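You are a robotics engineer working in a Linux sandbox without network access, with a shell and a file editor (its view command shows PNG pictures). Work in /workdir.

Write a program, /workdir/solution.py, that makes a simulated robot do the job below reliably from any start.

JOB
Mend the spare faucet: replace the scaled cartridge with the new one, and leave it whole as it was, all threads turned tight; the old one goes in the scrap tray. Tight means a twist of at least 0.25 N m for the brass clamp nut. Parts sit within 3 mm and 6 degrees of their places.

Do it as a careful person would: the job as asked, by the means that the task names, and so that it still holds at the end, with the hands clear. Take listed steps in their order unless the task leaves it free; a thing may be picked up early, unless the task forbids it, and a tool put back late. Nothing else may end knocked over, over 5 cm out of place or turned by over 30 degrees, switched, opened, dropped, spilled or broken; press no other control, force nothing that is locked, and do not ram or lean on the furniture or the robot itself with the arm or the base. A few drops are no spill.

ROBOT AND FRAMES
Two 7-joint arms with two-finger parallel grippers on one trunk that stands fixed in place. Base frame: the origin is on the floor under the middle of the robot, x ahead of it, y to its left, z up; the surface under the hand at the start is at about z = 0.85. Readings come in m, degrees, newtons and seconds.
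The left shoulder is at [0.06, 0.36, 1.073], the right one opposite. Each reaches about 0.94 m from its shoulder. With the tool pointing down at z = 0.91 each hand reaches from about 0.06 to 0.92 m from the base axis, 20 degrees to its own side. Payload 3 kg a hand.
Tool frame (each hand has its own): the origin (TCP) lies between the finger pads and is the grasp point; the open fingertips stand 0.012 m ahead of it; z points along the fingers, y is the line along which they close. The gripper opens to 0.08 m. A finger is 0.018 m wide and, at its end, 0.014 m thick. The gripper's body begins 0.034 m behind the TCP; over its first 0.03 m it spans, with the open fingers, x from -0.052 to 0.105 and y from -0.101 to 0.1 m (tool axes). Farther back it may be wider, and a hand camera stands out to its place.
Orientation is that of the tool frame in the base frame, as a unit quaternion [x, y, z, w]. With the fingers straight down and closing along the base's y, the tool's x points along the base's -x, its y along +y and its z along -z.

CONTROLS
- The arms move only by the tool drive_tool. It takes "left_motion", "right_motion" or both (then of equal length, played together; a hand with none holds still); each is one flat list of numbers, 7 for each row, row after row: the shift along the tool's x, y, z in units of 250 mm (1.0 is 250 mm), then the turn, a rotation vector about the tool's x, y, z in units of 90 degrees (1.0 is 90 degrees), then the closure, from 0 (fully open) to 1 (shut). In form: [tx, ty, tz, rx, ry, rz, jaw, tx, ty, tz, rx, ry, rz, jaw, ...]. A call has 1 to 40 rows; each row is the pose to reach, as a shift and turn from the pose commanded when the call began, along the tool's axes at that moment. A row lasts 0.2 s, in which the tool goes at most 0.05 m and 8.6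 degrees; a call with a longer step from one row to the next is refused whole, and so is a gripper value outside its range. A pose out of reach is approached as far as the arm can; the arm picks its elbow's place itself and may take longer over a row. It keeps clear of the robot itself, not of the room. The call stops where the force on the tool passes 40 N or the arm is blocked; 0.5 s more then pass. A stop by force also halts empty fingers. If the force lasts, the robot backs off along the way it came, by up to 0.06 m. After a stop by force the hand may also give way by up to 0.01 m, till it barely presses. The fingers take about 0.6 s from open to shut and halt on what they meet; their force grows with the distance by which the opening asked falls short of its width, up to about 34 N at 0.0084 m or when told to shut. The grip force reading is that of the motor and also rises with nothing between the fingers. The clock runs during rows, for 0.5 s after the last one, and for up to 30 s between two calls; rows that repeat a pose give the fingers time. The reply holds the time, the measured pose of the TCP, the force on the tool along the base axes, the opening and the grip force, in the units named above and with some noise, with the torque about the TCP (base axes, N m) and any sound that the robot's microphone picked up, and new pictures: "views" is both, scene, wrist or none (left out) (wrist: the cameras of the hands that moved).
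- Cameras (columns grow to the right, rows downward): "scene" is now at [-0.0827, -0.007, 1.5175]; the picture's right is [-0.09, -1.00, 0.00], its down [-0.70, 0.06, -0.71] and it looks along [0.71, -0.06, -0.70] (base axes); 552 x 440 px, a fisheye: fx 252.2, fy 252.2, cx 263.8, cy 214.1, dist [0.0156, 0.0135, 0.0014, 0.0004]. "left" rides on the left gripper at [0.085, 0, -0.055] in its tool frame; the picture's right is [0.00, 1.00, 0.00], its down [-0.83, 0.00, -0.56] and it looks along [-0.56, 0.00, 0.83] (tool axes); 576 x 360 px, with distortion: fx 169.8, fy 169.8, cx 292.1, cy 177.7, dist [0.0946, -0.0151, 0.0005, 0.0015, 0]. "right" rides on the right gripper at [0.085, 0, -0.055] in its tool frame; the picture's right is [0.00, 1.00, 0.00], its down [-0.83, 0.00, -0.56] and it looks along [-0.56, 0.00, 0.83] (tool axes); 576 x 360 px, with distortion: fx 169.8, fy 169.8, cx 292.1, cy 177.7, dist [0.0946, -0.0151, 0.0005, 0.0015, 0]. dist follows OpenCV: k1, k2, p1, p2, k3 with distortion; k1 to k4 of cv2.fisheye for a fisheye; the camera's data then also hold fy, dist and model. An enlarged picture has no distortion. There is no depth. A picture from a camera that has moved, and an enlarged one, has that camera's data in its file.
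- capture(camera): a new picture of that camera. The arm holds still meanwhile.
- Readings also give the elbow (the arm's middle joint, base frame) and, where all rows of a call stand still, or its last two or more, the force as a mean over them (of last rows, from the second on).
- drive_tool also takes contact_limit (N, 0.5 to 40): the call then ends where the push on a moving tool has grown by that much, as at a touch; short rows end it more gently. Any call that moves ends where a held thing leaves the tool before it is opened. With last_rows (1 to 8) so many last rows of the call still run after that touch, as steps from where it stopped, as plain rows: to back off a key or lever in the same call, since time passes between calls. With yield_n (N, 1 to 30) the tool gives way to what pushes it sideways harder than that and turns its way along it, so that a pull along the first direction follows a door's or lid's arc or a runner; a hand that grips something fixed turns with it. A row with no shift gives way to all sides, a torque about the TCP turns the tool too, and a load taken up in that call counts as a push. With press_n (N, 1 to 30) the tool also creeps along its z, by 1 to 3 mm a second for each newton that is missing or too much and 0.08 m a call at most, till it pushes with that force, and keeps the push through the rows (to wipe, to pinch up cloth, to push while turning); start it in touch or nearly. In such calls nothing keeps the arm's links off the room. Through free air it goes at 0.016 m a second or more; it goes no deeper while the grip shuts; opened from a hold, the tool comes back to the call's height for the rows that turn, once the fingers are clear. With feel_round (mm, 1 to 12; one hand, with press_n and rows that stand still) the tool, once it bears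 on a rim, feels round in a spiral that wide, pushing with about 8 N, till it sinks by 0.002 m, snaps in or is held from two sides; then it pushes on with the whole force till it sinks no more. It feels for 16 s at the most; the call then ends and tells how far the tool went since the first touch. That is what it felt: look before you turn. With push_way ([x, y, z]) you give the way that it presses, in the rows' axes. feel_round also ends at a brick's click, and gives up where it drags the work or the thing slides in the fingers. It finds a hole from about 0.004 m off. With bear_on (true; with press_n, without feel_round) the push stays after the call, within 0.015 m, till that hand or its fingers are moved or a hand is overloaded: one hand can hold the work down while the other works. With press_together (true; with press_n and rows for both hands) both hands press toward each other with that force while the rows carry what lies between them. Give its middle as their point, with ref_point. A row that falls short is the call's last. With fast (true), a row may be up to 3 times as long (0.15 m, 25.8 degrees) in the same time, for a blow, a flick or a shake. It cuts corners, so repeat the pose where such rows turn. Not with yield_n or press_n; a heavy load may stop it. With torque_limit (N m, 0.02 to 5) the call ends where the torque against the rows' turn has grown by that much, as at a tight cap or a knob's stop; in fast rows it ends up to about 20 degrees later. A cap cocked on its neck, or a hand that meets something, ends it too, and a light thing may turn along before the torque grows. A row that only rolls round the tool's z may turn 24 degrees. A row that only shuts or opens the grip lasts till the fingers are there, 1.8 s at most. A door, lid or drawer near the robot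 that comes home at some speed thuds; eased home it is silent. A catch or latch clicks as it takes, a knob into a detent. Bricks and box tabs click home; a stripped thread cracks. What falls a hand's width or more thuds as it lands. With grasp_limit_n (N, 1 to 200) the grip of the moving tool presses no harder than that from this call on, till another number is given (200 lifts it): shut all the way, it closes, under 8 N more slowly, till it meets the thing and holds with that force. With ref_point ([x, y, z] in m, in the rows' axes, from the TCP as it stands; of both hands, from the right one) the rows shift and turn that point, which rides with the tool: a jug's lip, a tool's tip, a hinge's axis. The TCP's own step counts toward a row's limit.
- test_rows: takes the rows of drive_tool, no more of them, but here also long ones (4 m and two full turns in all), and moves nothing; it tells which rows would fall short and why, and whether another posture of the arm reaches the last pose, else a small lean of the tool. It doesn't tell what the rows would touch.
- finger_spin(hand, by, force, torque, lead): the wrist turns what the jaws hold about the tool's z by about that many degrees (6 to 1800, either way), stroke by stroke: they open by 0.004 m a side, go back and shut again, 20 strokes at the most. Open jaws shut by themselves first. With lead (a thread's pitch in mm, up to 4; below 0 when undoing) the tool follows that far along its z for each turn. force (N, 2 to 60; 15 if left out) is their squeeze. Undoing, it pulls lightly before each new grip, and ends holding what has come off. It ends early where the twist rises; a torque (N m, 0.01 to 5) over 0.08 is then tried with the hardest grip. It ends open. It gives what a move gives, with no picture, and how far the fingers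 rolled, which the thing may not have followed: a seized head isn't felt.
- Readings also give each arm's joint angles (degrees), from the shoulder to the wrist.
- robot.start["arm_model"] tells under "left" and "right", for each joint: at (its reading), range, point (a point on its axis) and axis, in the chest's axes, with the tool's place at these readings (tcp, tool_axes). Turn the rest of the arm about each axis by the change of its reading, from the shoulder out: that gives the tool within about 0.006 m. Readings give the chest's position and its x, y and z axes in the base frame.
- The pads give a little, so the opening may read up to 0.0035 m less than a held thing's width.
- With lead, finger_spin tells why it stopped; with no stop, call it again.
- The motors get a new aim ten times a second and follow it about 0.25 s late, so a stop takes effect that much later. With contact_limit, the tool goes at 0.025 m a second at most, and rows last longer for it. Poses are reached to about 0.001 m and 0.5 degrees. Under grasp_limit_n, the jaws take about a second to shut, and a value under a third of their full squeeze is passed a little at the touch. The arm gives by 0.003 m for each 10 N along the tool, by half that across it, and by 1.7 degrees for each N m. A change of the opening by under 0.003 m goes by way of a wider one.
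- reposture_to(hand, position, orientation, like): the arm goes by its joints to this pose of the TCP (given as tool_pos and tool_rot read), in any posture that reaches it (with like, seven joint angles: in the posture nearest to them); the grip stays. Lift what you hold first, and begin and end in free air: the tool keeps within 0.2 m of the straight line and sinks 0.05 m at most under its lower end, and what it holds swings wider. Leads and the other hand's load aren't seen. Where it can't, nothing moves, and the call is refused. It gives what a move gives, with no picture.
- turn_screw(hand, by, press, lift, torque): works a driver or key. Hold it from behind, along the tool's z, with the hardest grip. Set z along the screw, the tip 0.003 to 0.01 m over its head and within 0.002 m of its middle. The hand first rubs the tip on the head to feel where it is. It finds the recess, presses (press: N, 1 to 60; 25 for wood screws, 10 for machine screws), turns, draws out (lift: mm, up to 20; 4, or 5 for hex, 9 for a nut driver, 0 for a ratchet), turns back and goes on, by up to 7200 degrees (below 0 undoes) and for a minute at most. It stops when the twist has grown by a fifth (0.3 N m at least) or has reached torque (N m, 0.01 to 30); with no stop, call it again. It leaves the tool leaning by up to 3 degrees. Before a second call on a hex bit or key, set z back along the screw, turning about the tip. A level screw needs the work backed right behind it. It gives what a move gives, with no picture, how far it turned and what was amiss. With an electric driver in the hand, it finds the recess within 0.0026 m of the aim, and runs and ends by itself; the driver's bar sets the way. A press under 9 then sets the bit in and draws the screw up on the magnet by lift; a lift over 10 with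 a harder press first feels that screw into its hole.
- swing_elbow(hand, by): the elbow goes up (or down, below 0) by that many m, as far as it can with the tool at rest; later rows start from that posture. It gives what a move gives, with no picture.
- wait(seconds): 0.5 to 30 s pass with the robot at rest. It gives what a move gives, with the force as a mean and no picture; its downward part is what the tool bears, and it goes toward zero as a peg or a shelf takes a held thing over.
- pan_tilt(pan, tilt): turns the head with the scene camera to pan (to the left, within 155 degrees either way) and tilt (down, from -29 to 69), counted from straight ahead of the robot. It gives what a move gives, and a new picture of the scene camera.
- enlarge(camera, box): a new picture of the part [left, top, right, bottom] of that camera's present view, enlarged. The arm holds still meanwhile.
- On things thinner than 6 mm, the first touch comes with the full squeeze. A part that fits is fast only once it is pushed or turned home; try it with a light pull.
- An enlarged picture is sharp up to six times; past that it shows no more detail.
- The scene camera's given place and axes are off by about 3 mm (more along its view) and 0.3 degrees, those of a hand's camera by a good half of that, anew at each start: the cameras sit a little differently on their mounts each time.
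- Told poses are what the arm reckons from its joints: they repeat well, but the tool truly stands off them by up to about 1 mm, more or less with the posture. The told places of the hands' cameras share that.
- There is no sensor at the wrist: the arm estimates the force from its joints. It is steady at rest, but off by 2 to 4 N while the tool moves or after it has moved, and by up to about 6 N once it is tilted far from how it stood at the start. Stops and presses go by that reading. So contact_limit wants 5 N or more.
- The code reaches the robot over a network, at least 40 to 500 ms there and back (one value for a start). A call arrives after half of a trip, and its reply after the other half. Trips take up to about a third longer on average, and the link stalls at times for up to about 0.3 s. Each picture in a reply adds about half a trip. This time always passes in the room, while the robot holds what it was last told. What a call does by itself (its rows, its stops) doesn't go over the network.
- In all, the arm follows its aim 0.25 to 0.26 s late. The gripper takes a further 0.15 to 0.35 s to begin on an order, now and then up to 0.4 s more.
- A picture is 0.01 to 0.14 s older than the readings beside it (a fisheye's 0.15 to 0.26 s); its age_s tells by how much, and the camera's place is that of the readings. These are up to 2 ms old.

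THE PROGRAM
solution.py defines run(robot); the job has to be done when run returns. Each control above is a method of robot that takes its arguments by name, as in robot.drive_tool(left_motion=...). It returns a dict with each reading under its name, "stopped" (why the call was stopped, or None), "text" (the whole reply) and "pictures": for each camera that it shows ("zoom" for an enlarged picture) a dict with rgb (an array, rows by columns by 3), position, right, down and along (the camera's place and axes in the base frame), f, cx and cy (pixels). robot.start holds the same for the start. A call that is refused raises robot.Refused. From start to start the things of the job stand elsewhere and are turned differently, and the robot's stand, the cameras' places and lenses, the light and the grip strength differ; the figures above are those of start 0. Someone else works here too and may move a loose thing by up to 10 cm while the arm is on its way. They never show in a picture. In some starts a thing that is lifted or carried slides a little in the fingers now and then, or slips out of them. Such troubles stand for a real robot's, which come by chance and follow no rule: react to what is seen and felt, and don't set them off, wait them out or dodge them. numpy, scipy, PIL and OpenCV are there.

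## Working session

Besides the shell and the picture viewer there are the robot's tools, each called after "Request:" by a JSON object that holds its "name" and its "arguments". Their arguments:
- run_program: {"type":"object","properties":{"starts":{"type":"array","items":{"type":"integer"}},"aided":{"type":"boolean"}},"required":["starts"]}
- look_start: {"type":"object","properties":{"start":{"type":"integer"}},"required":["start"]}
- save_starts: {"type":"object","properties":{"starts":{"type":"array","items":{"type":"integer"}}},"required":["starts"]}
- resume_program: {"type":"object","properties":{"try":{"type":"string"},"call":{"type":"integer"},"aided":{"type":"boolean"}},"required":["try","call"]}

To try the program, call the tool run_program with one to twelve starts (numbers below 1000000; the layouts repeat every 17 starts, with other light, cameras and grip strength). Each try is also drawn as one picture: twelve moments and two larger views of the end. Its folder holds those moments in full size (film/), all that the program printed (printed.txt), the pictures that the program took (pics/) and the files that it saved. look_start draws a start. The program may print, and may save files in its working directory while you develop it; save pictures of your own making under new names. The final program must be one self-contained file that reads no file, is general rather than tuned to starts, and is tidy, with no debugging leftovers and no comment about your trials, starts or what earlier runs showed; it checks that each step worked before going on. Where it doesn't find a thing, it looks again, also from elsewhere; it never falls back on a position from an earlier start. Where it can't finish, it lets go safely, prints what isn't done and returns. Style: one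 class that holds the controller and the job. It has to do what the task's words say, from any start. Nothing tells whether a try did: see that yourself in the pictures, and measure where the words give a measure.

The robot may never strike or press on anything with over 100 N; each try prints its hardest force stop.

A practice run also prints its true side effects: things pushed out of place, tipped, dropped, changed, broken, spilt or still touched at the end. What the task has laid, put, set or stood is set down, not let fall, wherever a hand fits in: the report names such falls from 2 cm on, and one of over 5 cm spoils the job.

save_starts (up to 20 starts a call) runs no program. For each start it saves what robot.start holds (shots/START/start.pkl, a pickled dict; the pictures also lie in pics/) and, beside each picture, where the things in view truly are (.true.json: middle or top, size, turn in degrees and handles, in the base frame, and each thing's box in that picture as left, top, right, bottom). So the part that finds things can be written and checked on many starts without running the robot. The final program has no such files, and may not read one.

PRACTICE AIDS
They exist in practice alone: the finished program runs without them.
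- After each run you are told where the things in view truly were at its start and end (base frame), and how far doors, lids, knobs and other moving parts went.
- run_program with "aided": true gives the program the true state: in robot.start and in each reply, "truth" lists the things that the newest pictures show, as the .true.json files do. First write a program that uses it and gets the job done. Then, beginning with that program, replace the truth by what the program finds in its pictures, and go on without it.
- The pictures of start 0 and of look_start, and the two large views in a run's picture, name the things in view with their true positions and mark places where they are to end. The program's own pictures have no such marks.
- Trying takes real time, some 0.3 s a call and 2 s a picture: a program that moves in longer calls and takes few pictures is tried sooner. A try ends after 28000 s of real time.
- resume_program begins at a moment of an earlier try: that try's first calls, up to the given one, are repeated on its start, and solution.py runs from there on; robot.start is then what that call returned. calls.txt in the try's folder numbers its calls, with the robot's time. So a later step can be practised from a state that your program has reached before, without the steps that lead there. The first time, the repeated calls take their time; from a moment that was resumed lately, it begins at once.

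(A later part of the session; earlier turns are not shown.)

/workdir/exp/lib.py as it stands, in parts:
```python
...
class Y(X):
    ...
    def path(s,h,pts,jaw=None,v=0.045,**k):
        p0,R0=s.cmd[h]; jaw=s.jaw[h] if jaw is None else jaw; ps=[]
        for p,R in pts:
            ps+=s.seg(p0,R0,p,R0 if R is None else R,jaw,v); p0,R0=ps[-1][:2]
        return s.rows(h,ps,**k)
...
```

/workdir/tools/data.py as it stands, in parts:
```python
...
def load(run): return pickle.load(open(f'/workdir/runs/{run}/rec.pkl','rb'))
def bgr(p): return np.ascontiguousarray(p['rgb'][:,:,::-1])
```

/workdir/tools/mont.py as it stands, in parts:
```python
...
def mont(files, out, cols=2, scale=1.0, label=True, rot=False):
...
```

View /workdir/v/a.png

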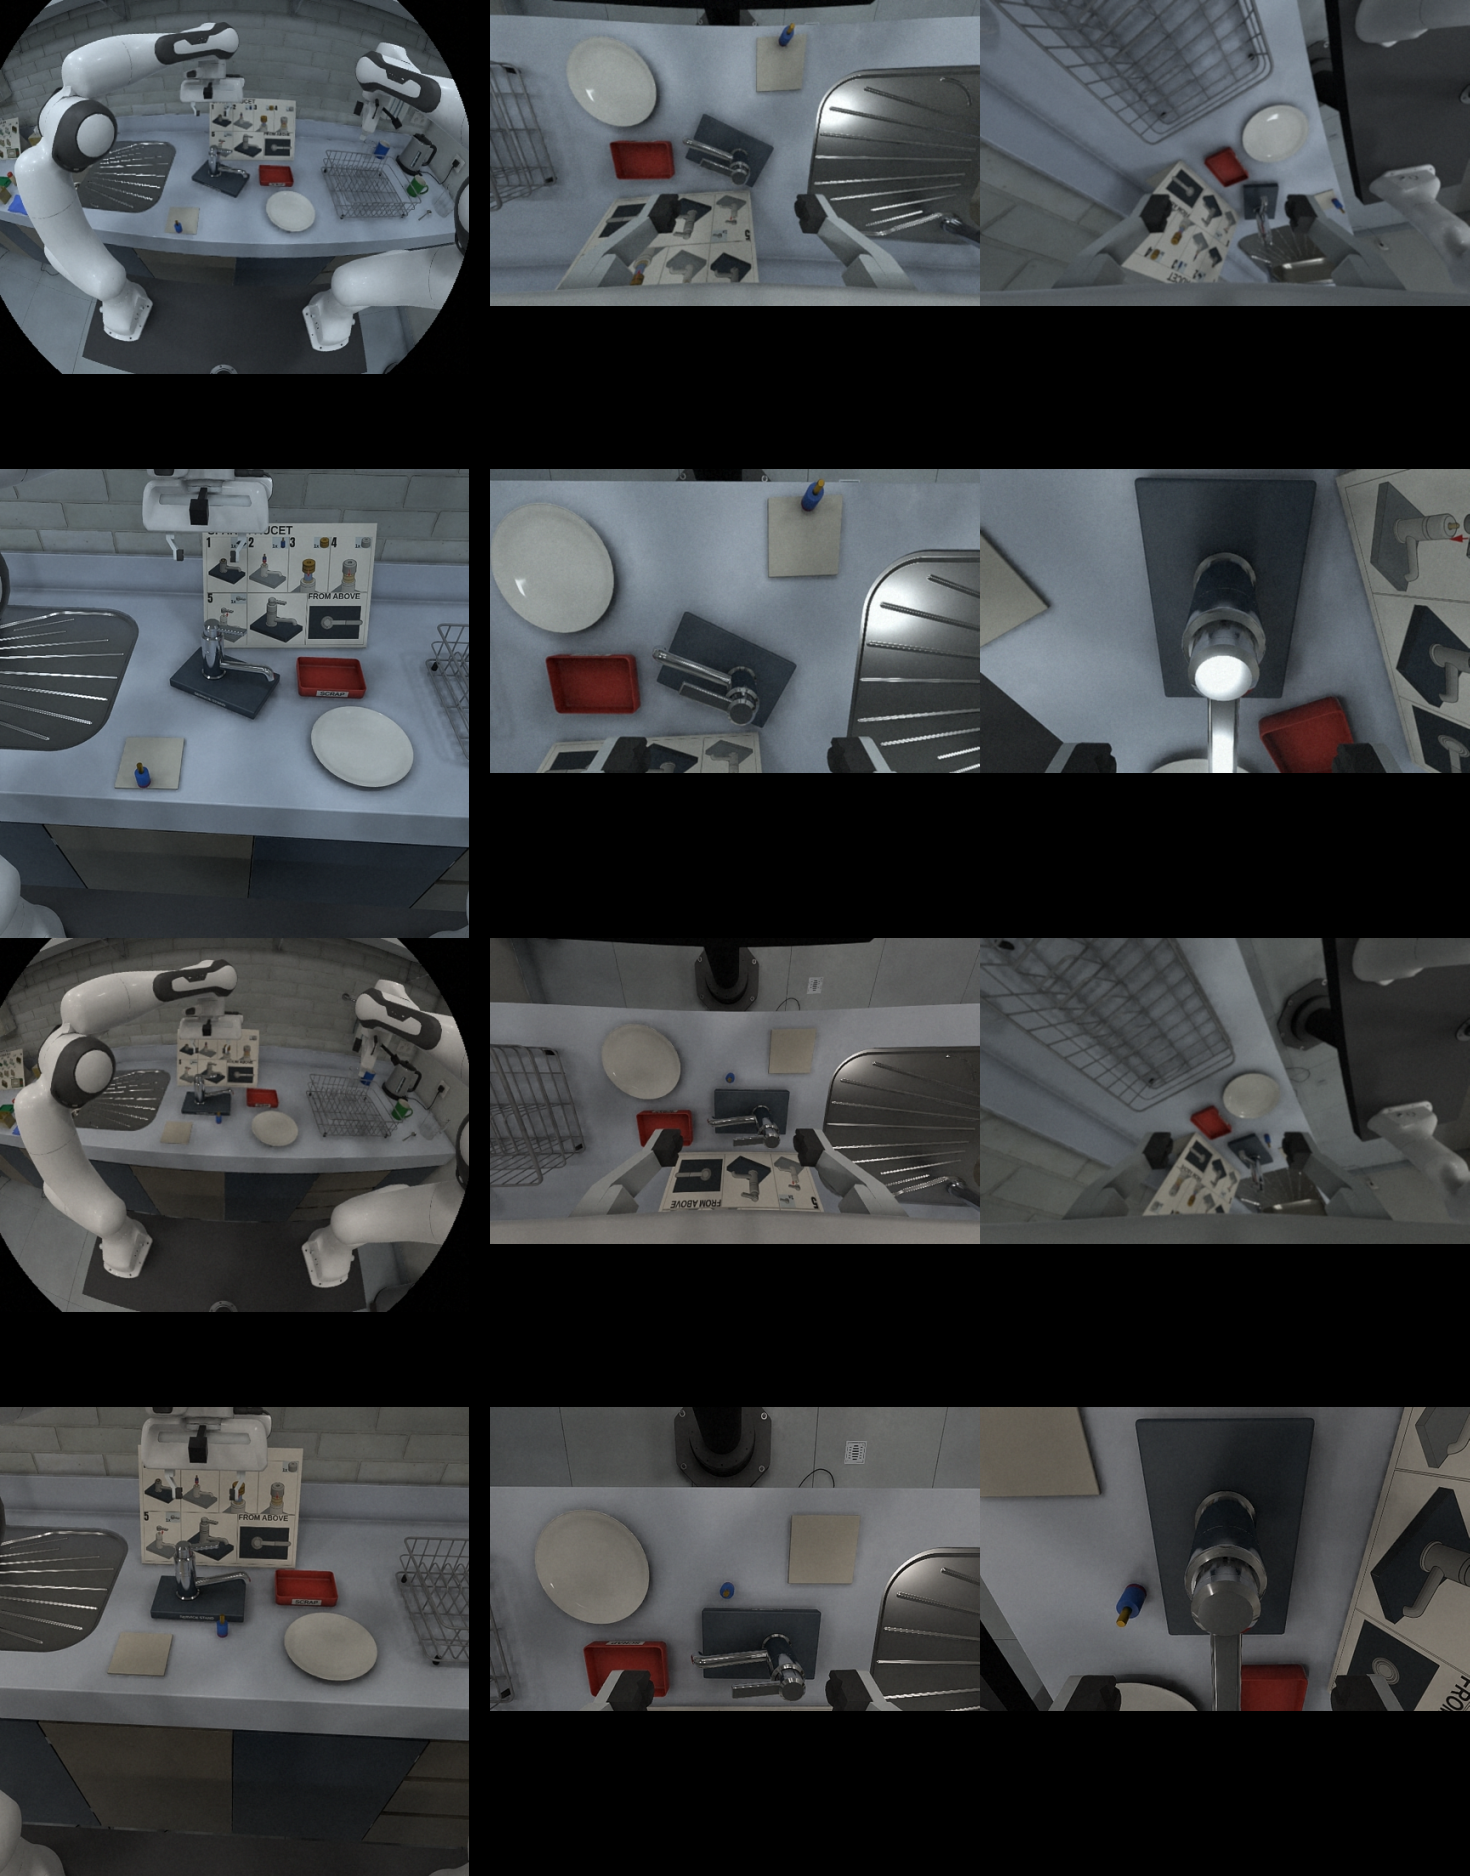

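```bash
cd /workdir && ls && ls runs | tail -30 && cat exp/lib.py && cat exp/e8.py
```

```text
exp
pics
runs
shots
solution.py
start0
tools
v
002_start0
004_start14
005_start14
006_start14
007_start14
008_start14
009_start14
010_start14
010_start3
010_start6
011_start14
011_start3
011_start6
013_start0
013_start1
013_start10
013_start11
013_start12
013_start21
013_start7
013_start9
import numpy as np, cv2, json
from scipy.spatial.transform import Rotation as Rot
np.set_printoptions(precision=4, suppress=True, linewidth=200)
DOWN=np.diag([-1.,1,-1])
def Rz(d): return Rot.from_euler('z',d,degrees=True).as_matrix()
def Ry(d): return Rot.from_euler('y',d,degrees=True).as_matrix()
def Rx(d): return Rot.from_euler('x',d,degrees=True).as_matrix()
def down(yaw,pitch=0): return Rz(yaw)@Ry(-pitch)@DOWN
def project(pic,P):
    P=np.atleast_2d(P)-np.array(pic['position'])
    c=P@np.array([pic['right'],pic['down'],pic['along']]).T
    x,y=c[:,0]/c[:,2],c[:,1]/c[:,2]
    d=pic.get('dist')
    if d is not None and pic.get('model')=='fisheye':
        r=np.hypot(x,y)+1e-12; t=np.arctan(r); td=t*(1+d[0]*t**2+d[1]*t**4+d[2]*t**6+d[3]*t**8); x,y=x*td/r,y*td/r
    elif d is not None:
        r2=x*x+y*y; k=1+d[0]*r2+d[1]*r2**2+d[4]*r2**3
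        x,y=x*k+2*d[2]*x*y+d[3]*(r2+2*x*x), y*k+d[2]*(r2+2*y*y)+2*d[3]*x*y
    return np.c_[pic['cx']+pic['f']*x,pic['cy']+pic.get('fy',pic['f'])*y]
class X:
    def __init__(s,robot):
        s.r=robot; s.s=dict(robot.start); s.truth={}; s.n=0; s.pics=dict(robot.start.get('pictures',{}))
        s.jaw={h:(0.0 if s.s.get(h+'_width',.08)>0.078 else 1.0) for h in('left','right')}
        s.take(robot.start,False)
    def take(s,o,show=True):
        s.s.update(o); s.pics.update(o.get('pictures') or {})
        for t in o.get('truth') or []: s.truth[t['name']]=t
        return o
    def call(s,name,show=None,**k):
        s.n+=1
        o=s.take(getattr(s.r,name)(**k))
        if show: print(f'[{s.n}] {name}',{a:b for a,b in k.items() if 'motion' not in a and a!='views'},'->',' | '.join(l.replace(show+'_','').replace('tool_','').replace('contact_force','F').replace('ft_torque','T').replace('gripper_force','g').replace(show+" joints allow a turn about the tool's z of",'allow') for l in o['text'].split('\n') if not any(w in l for w in ('chest','head pan','elbow','joint angles','truth')) and not l.startswith('right' if show=='left' else 'left')), '| STOP:',o['stopped'])
        return o
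    def pos(s,h): return np.array(s.s[h+'_tool_pos'])
    def rot(s,h): return Rot.from_quat(s.s[h+'_tool_rot']).as_matrix()
    def go(s,h,p=None,R=None,jaw=None,v=0.04,w=8,hold=0,show=False,**k):
        p0,R0=s.pos(h),s.rot(h)
        p=p0 if p is None else np.array(p,float); R=R0 if R is None else R
        if jaw is not None: s.jaw[h]=jaw
        d=R0.T@(p-p0); rv=Rot.from_matrix(R0.T@R).as_rotvec(degrees=True)
        n=int(max(1,np.ceil(np.linalg.norm(d)/v),np.ceil(np.linalg.norm(rv)/w)))
        n=min(n,40-hold)
        rows=[]
        for i in list(range(1,n+1))+[n]*hold: rows+=list(d*i/n/0.25)+list(rv*i/n/90)+[s.jaw[h]]
        k.setdefault('views','none')
        o=s.call('drive_tool',show=h if show else None,**{h+'_motion':[float(x) for x in rows]},**k)
        if o['stopped'] and not show: print(f'[{s.n}] stopped:',o['stopped'])
        return o
    def by(s,h,d,**k): return s.go(h,s.pos(h)+np.array(d),**k)
    def width(s,h,w,**k): return s.go(h,jaw=1-w/0.08,**k)
    def cap(s,cam): return s.call('capture',camera=cam)['pictures'][cam]
    def zoom(s,cam,P,half,fresh=True):
        pic=s.cap(cam) if fresh or cam not in s.pics else s.pics[cam]
        u=project(pic,P)[0]; H,W=pic['rgb'].shape[:2]
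        r=max(half*pic['f']/np.linalg.norm(np.array(P)-pic['position']),H/12)
        a=W/H if cam!='scene' else 1
        b=[int(max(0,u[0]-r*a)),int(max(0,u[1]-r)),int(min(W,u[0]+r*a)),int(min(H,u[1]+r))]
        return s.call('enlarge',camera=cam,box=b)['pictures']['zoom']
    def tr(s,*names):
        for n,t in s.truth.items():
            if not names or any(a in n for a in names): print('   T',n,t.get('centre',t.get('top')),t['size'],t['yaw'],t.get('tilt'),t.get('foot_top_z'),{k:v for k,v in t.items() if k not in('name','centre','top','size','yaw','tilt','foot_top_z')})
class Y(X):
    """tracks the commanded pose"""
    def __init__(s,robot):
        super().__init__(robot); s.cmd={h:(s.pos(h),s.rot(h)) for h in('left','right')}
    def sync(s,h): s.cmd[h]=(s.pos(h),s.rot(h))
    def yaw(s,h):
        R=s.cmd[h][1]; y=np.degrees(np.arctan2(-R[1,0],-R[0,0])); j=s.s[h+'_joint angles'][6]
        return y+360*round((j-y)/360)
    def rows(s,h,poses,show=False,**k):
        k.setdefault('views','none')
        while poses:
            part,poses=poses[:40],poses[40:]
            p0,R0=s.cmd[h]; rows=[]; prev=np.zeros(3)
            for p,R,j in part:
                rv=Rot.from_matrix(R0.T@R).as_rotvec(degrees=True); n=np.linalg.norm(rv)
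                if n>1e-6:
                    alt=rv*(n-360)/n
                    if np.linalg.norm(alt-prev)<np.linalg.norm(rv-prev): rv=alt
                prev=rv
                rows+=list(R0.T@(p-p0)/0.25)+list(rv/90)+[j]
            o=s.call('drive_tool',show=h if show else None,**{h+'_motion':[float(x) for x in rows]},**k)
            s.jaw[h]=part[-1][2]
            if o['stopped'] or 'press_n' in k or 'yield_n' in k:
                s.sync(h)
                if not show and o['stopped']: print(f'[{s.n}] stopped:',o['stopped'][:90])
                if o['stopped']: return o
            else:
                s.cmd[h]=part[-1][:2]
                if np.linalg.norm(s.cmd[h][0]-s.pos(h))>0.004 and np.linalg.norm(o[h+'_contact_force'])<6:
                    print(f'[{s.n}] short by',s.cmd[h][0]-s.pos(h),o['text'].split('\n')[-2:]); s.sync(h)
        return o
    def seg(s,p0,R0,p,R,jaw,v=0.045,w=8.3):
        p=np.array(p,float); rv=Rot.from_matrix(R0.T@R).as_rotvec()
        n=int(max(1,np.ceil(np.linalg.norm(p-p0)/v),np.ceil(np.degrees(np.linalg.norm(rv))/w)))
        return [(p0+(p-p0)*i/n,R0@Rot.from_rotvec(rv*i/n).as_matrix(),jaw) for i in range(1,n+1)]
    def go(s,h,p=None,R=None,jaw=None,v=0.045,w=8.3,hold=0,**k):
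        p0,R0=s.cmd[h]; jaw=s.jaw[h] if jaw is None else jaw
        ps=s.seg(p0,R0,p0 if p is None else p,R0 if R is None else R,jaw,v,w)
        return s.rows(h,ps+[ps[-1]]*hold,**k)
    def path(s,h,pts,jaw=None,v=0.045,**k):
        p0,R0=s.cmd[h]; jaw=s.jaw[h] if jaw is None else jaw; ps=[]
        for p,R in pts:
            ps+=s.seg(p0,R0,p,R0 if R is None else R,jaw,v); p0,R0=ps[-1][:2]
        return s.rows(h,ps,**k)
    def by(s,h,d,**k): return s.go(h,s.cmd[h][0]+np.array(d),**k)
    def roll(s,h,deg,dz=0,step=23,pre=0,hold=0,**k):
        p0,R0=s.cmd[h]; n=int(np.ceil(abs(deg)/step))
        ps=[(p0-R0[:,2]*(pre+dz*i/n),R0@Rz(-deg*i/n),s.jaw[h]) for i in range(1,n+1)]
        return s.rows(h,ps+[ps[-1]]*hold,**k)

import pickle
class Z(Y):
    def __init__(s,robot):
        super().__init__(robot); s.rec=[]; s.mount={}
        for h in('left','right'):
            p=s.pics[h]; R=s.rot(h)
            s.mount[h]=(R.T@(p['position']-s.pos(h)),R.T@np.array([p['right'],p['down'],p['along']]).T)
    def cam(s,h):
        p=dict(s.pics[h])
        if h!='scene':
            R=s.rot(h); A=R@s.mount[h][1]
            p.update(position=s.pos(h)+R@s.mount[h][0],right=A[:,0],down=A[:,1],along=A[:,2])
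        return p
    def keep(s,label,cam,pic):
        s.rec.append(dict(label=label,cam=cam,pic=pic,truth=dict(s.truth),state={k:v for k,v in s.s.items() if k not in('pictures','truth','text','arm_model')}))
        return pic
    def full(s,label,cam): return s.keep(label,cam,s.cap(cam))
    def shot(s,label,cam,P,half):
        s.pics[cam]=s.cam(cam)
        return s.keep(label,cam,s.zoom(cam,P,half,False))
    def dump(s): pickle.dump(s.rec,open('rec.pkl','wb'))

def run(robot):
    import contextlib, traceback
    x=Z(robot)
    with open('log.txt','w') as f, contextlib.redirect_stdout(f):
        try: job(x)
        except Exception: print(traceback.format_exc())
    x.dump()
def job(x):
    L='left'; Rr='right'
    x.go(Rr,[0.48,-0.42,1.22],down(60))
    x.go(L,[0.55,0.08,1.2],down(0,-20))
    x.keep('survey','scene',x.call('pan_tilt',pan=3,tilt=45)['pictures']['scene'])
    x.full('survey',L); x.full('survey',Rr)
    x.shot('surveyz','scene',[0.55,0.03,0.85],0.45)
    x.keep('surveyz',L,x.call('enlarge',camera=L,box=[100,20,476,255])['pictures']['zoom'])
    c=np.array(x.truth['chrome cover']['centre']); yaw=x.truth['faucet lever']['yaw']
    A=lambda z:np.array([c[0],c[1],z])
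    t=np.array(x.truth['spare scrap']['top']); new=np.array(x.truth['cartridge']['centre'])
    def views(label,zc,zt,more=False):
        x.go(L,A(zt),down(yaw),hold=1,jaw=0); x.shot(label,L,A(zc),0.04)
        if more: x.full(label+'_full',L); x.shot(label+'_wide',L,A(0.95),0.11)
        for yw,dz in ((-200,0),(40,0.03)):
            x.roll(L,yw-x.yaw(L)); x.by(L,[0,0,dz],hold=1); x.shot(label,L,A(zc),0.04)
            if more: x.shot(label+'_wide',L,A(0.95),0.11)
        x.roll(L,yaw-x.yaw(L))
    cand=[t[:2]+d for d in ([-0.23,0.37],[-0.29,0.22],[-0.18,0.15],[-0.05,0.14],[-0.29,0.13],[-0.18,0.26],[-0.3,0.5])]
    cand=[p for p in cand if np.linalg.norm(p-new[:2])>0.08 and np.linalg.norm(p-[0.06,0.36])<0.76]
    def put(label,zl,w):
        spot=cand.pop(0); d=new[:2]-spot; yw=np.degrees(np.arctan2(d[1],d[0])); yw=(yw+200)%360-200
        if np.linalg.norm(d)>0.14 or yw>80: yw=80 if yw>80 and np.linalg.norm(d)<0.14 else -90
        x.go(L,A(1.05),hold=1); x.shot(label+'_held',L,A(1.04),0.04)
        x.path(L,[([*spot,1.05],None)]); x.roll(L,yw-x.yaw(L)+0.01); x.go(L,[*spot,zl+0.012])
        x.by(L,[0,0,-0.02],contact_limit=5,v=0.003)
        x.width(L,w); x.by(L,[0,0,0.07],hold=1); x.shot(label+'_parked',L,[*spot,0.87],0.045)
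        x.go(L,[*spot,1.07]); x.roll(L,yaw-x.yaw(L)+0.01)
    def off(label,z,w,zl):
        x.go(L,A(z),down(yaw),jaw=1-w/.08); x.go(L,jaw=1); x.shot(label+'_gripped',L,A(z),0.04)
        x.by(L,[0,0,0.015],v=0.005); put(label,zl,w)
    x.go(L,[new[0],new[1],1.07],down(0))
    for yw in (0,-100):
        x.roll(L,yw-x.yaw(L)+0.01,hold=1); x.shot('new',L,new,0.05)
    x.go(L,[new[0],new[1],1.08],down(yaw))
    views('lever',1.005,1.075,True); off('lever',1.012,0.06,0.87)
    views('cover',0.985,1.06); off('cover',0.98,0.075,0.873)
    views('nut',0.98,1.06)
    z=0.976; x.go(L,A(z),down(yaw),jaw=0.3)
    for k in range(7):
        x.roll(L,-205-x.yaw(L),dz=z-x.cmd[L][0][2]); x.go(L,jaw=1)
        o=x.roll(L,290,dz=0.0012,pre=0.0012,show=True); z+=0.0012
        if k>=3:
            if not x.by(L,[0,0,0.012],contact_limit=8,v=0.002,show=True)['stopped']: break
        x.width(L,0.056)
    else: return
    x.by(L,[0,0,0.05]); x.roll(L,yaw-x.yaw(L)); put('nut',0.868,0.06)
    views('old',0.98,1.06); off('old',0.981,0.048,0.884)
    views('seat',0.96,1.04,True)
```

```bash
cd /workdir && cat tools/*.py tools/*.sh; ls v | head -100; ls shots; ls shots/0 shots/0/pics
```

```text
import pickle,glob,numpy as np,cv2,sys
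sys.path.insert(0,'/workdir/tools')
from mont import mont
def load(run): return pickle.load(open(f'/workdir/runs/{run}/rec.pkl','rb'))
def bgr(p): return np.ascontiguousarray(p['rgb'][:,:,::-1])
import json,sys,pickle,glob
for s in map(int,sys.argv[1:]):
    th={}
    for c in ['scene','right','left']:
        for t in json.load(open(f'shots/{s}/pics/000_{c}.true.json'))['things']: th[t['name']]=t
    st=pickle.load(open(f'shots/{s}/start.pkl','rb'))
    print('---',s,st['left_tool_pos'],st['right_tool_pos'],st['chest position'],st['head pan, tilt'])
    for n,t in th.items(): print('  ',n,t.get('centre',t.get('top')),t['size'],t['yaw'],t.get('tilt'),t.get('foot_top_z'))
import sys, cv2, numpy as np
def mont(files, out, cols=2, scale=1.0, label=True, rot=False):
    ims=[cv2.imread(f) if isinstance(f,str) else f for f in files]
    if rot: ims=[cv2.rotate(i,cv2.ROTATE_180) for i in ims]
    ims=[cv2.resize(i,None,fx=scale,fy=scale,interpolation=cv2.INTER_AREA if scale<1 else cv2.INTER_CUBIC) for i in ims]
    h=max(i.shape[0] for i in ims); w=max(i.shape[1] for i in ims)
    rows=(len(ims)+cols-1)//cols
    M=np.zeros((rows*h,cols*w,3),np.uint8)
    for k,i in enumerate(ims):
        r,c=divmod(k,cols); M[r*h:r*h+i.shape[0],c*w:c*w+i.shape[1]]=i
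        if label and isinstance(files[k],str): cv2.putText(M,files[k].split('/')[-1][:-4],(c*w+3,r*h+14),0,0.45,(0,255,255),1)
    cv2.imwrite(out,M)
if __name__=='__main__':
    mont(sys.argv[4:],sys.argv[1],int(sys.argv[2]),float(sys.argv[3]))
#!/bin/bash
sed -E 's/ \| stops so far: [^|]*//; s/drive_tool //; s/time_s/t/; s/\| STOP: None//; s/\| stopped in row[^|]*\|/|/; s/\| allow: [^|]*//; s/; the commanded pose now lies.*//; s/\] \[[0-9., ]*\] (-?[0-9.]+ [0-9]+ \[)/] \1/' $1 | cut -c1-${2:-300}
#!/bin/bash
cat /workdir/exp/lib.py "$1" > /workdir/solution.py
a.png
0
1
10
1000
1001
1002
1003
11
12
13
14
15
16
17
18
19
2
20
21
24
26
27
28
29
3
33
34
4
5
500004
500005
51
6
68
7
8
9
shots/0:
pics
start.pkl

shots/0/pics:
000_left.json
000_left.png
000_left.true.json
000_right.json
000_right.png
000_right.true.json
000_scene.json
000_scene.png
000_scene.true.json
```

```bash
cd /workdir && cat > /tmp/a.py <<'E'
import sys; sys.path.insert(0,'/workdir/tools')
from data import *
r=load('013_start1')
for i,e in enumerate(r): print(i,e['label'],e['cam'],e['pic']['rgb'].shape,round(e['pic']['f']),np.round(e['pic']['position'],3))
print(r[0]['pic'].keys()); print(r[3]['pic'].keys()); print(r[3]['state'].keys())
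for t in r[5]['truth'].values(): print(t)
mont([bgr(e['pic']) for e in r[:5]]+[bgr(r[5]['pic'])],'v/a.png',3,1.0)
mont([bgr(e['pic']) for e in r if e['label'] in('lever','cover','nut','old','seat')],'v/b.png',3,1.0)
E
python3 /tmp/a.py
```

```text
0 survey scene (440, 552, 3) 252 [-0.083  0.004  1.517]
1 survey left (360, 576, 3) 170 [0.488 0.081 1.28 ]
2 survey right (360, 576, 3) 170 [ 0.439 -0.492  1.274]
3 surveyz scene (552, 552, 3) 474 [-0.083  0.004  1.517]
4 surveyz left (358, 576, 3) 271 [0.488 0.081 1.28 ]
5 new left (358, 576, 3) 940 [ 0.439 -0.013  1.124]
6 new left (358, 576, 3) 931 [0.539 0.071 1.124]
7 lever left (358, 576, 3) 673 [0.711 0.215 1.129]
8 lever_full left (360, 576, 3) 170 [0.711 0.215 1.129]
9 lever_wide left (358, 576, 3) 332 [0.711 0.215 1.129]
10 lever left (358, 576, 3) 673 [0.817 0.104 1.129]
11 lever_wide left (358, 576, 3) 332 [0.817 0.104 1.129]
12 lever left (358, 576, 3) 786 [0.672 0.078 1.159]
13 lever_wide left (358, 576, 3) 378 [0.672 0.078 1.159]
14 lever_gripped left (358, 576, 3) 468 [0.711 0.214 1.066]
15 lever_held left (358, 576, 3) 494 [0.711 0.214 1.104]
16 lever_parked left (358, 576, 3) 620 [0.54  0.215 0.999]
17 cover left (358, 576, 3) 696 [0.711 0.214 1.114]
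18 cover left (358, 576, 3) 696 [0.818 0.104 1.114]
19 cover left (358, 576, 3) 807 [0.672 0.079 1.144]
20 cover_gripped left (358, 576, 3) 464 [0.711 0.214 1.033]
21 cover_held left (358, 576, 3) 492 [0.711 0.214 1.104]
22 cover_parked left (358, 576, 3) 614 [ 0.575 -0.174  0.996]
23 nut left (358, 576, 3) 712 [0.711 0.215 1.113]
24 nut left (358, 576, 3) 712 [0.818 0.105 1.114]
25 nut left (358, 576, 3) 839 [0.672 0.079 1.144]
26 nut_held left (358, 576, 3) 494 [0.711 0.214 1.104]
27 nut_parked left (358, 576, 3) 602 [ 0.446 -0.188  0.992]
28 old left (358, 576, 3) 720 [0.712 0.215 1.114]
29 old left (358, 576, 3) 712 [0.818 0.104 1.114]
30 old left (358, 576, 3) 841 [0.672 0.079 1.145]
31 old_gripped left (358, 576, 3) 470 [0.711 0.214 1.035]
32 old_held left (358, 576, 3) 492 [0.711 0.214 1.104]
33 old_parked left (358, 576, 3) 652 [0.471 0.346 1.009]
34 seat left (358, 576, 3) 720 [0.711 0.215 1.095]
35 seat_full left (360, 576, 3) 170 [0.711 0.215 1.095]
36 seat_wide left (358, 576, 3) 284 [0.711 0.215 1.095]
37 seat left (358, 576, 3) 712 [0.817 0.105 1.095]
38 seat_wide left (358, 576, 3) 283 [0.817 0.105 1.095]
39 seat left (358, 576, 3) 841 [0.672 0.08  1.126]
40 seat_wide left (358, 576, 3) 327 [0.672 0.08  1.125]
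dict_keys(['position', 'right', 'down', 'along', 'f', 'cx', 'cy', 'fy', 'dist', 'model', 'age_s', 'rgb'])
dict_keys(['position', 'right', 'down', 'along', 'f', 'cx', 'cy', 'age_s', 'rgb'])
dict_keys(['stopped', 'time_s', 'left_tool_pos', 'left_tool_rot', 'left_contact_force', 'left_ft_torque', 'left_width', 'left_gripper_force', 'left_joint angles', 'left_elbow', 'right_tool_pos', 'right_tool_rot', 'right_contact_force', 'right_ft_torque', 'right_width', 'right_gripper_force', 'right_joint angles', 'right_elbow', 'chest position', 'chest axes', 'head pan, tilt', "right joints allow a turn about the tool's z of", "left joints allow a turn about the tool's z of", 'taken', '1.88 times; it has an f, cx and cy of its own'])
{'name': 'faucet body', 'centre': [0.749, 0.098, 0.907], 'size': [0.233, 0.14, 0.115], 'yaw': -72.0, 'tilt': 0, 'foot_top_z': [0.85, 0.965]}
{'name': 'cartridge', 'centre': [0.524, -0.013, 0.88], 'size': [0.025, 0.025, 0.06], 'yaw': 89.0, 'tilt': 0, 'foot_top_z': [0.85, 0.91]}
{'name': 'chrome cover', 'centre': [0.737, 0.133, 0.975], 'size': [0.049, 0.049, 0.035], 'yaw': -72.0, 'tilt': 0, 'foot_top_z': [0.957, 0.992]}
{'name': 'faucet lever', 'centre': [0.747, 0.103, 1.009], 'size': [0.098, 0.036, 0.033], 'yaw': -72.0, 'tilt': 0, 'foot_top_z': [0.992, 1.025]}
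{'name': 'spare scrap', 'top': [0.77, -0.24, 0.854], 'size': [0.144, 0.104], 'yaw': -90.0}
{'name': 'side plate', 'centre': [0.575, -0.28, 0.86], 'size': [0.2, 0.197, 0.02], 'yaw': -90.0, 'tilt': 0, 'foot_top_z': [0.85, 0.87]}
{'name': 'scrap tray', 'centre': [0.77, -0.24, 0.865], 'size': [0.15, 0.11, 0.03], 'yaw': -90.0, 'tilt': 0, 'foot_top_z': [0.85, 0.88]}
{'name': 'spares pad', 'centre': [0.54, 0.13, 0.853], 'size': [0.12, 0.12, 0.006], 'yaw': -90.0, 'tilt': 0, 'foot_top_z': [0.85, 0.856]}
{'name': 'faucet leaflet', 'centre': [0.988, -0.123, 0.983], 'size': [0.42, 0.193, 0.265], 'yaw': -96.0, 'tilt': 0, 'foot_top_z': [0.85, 1.115]}
```

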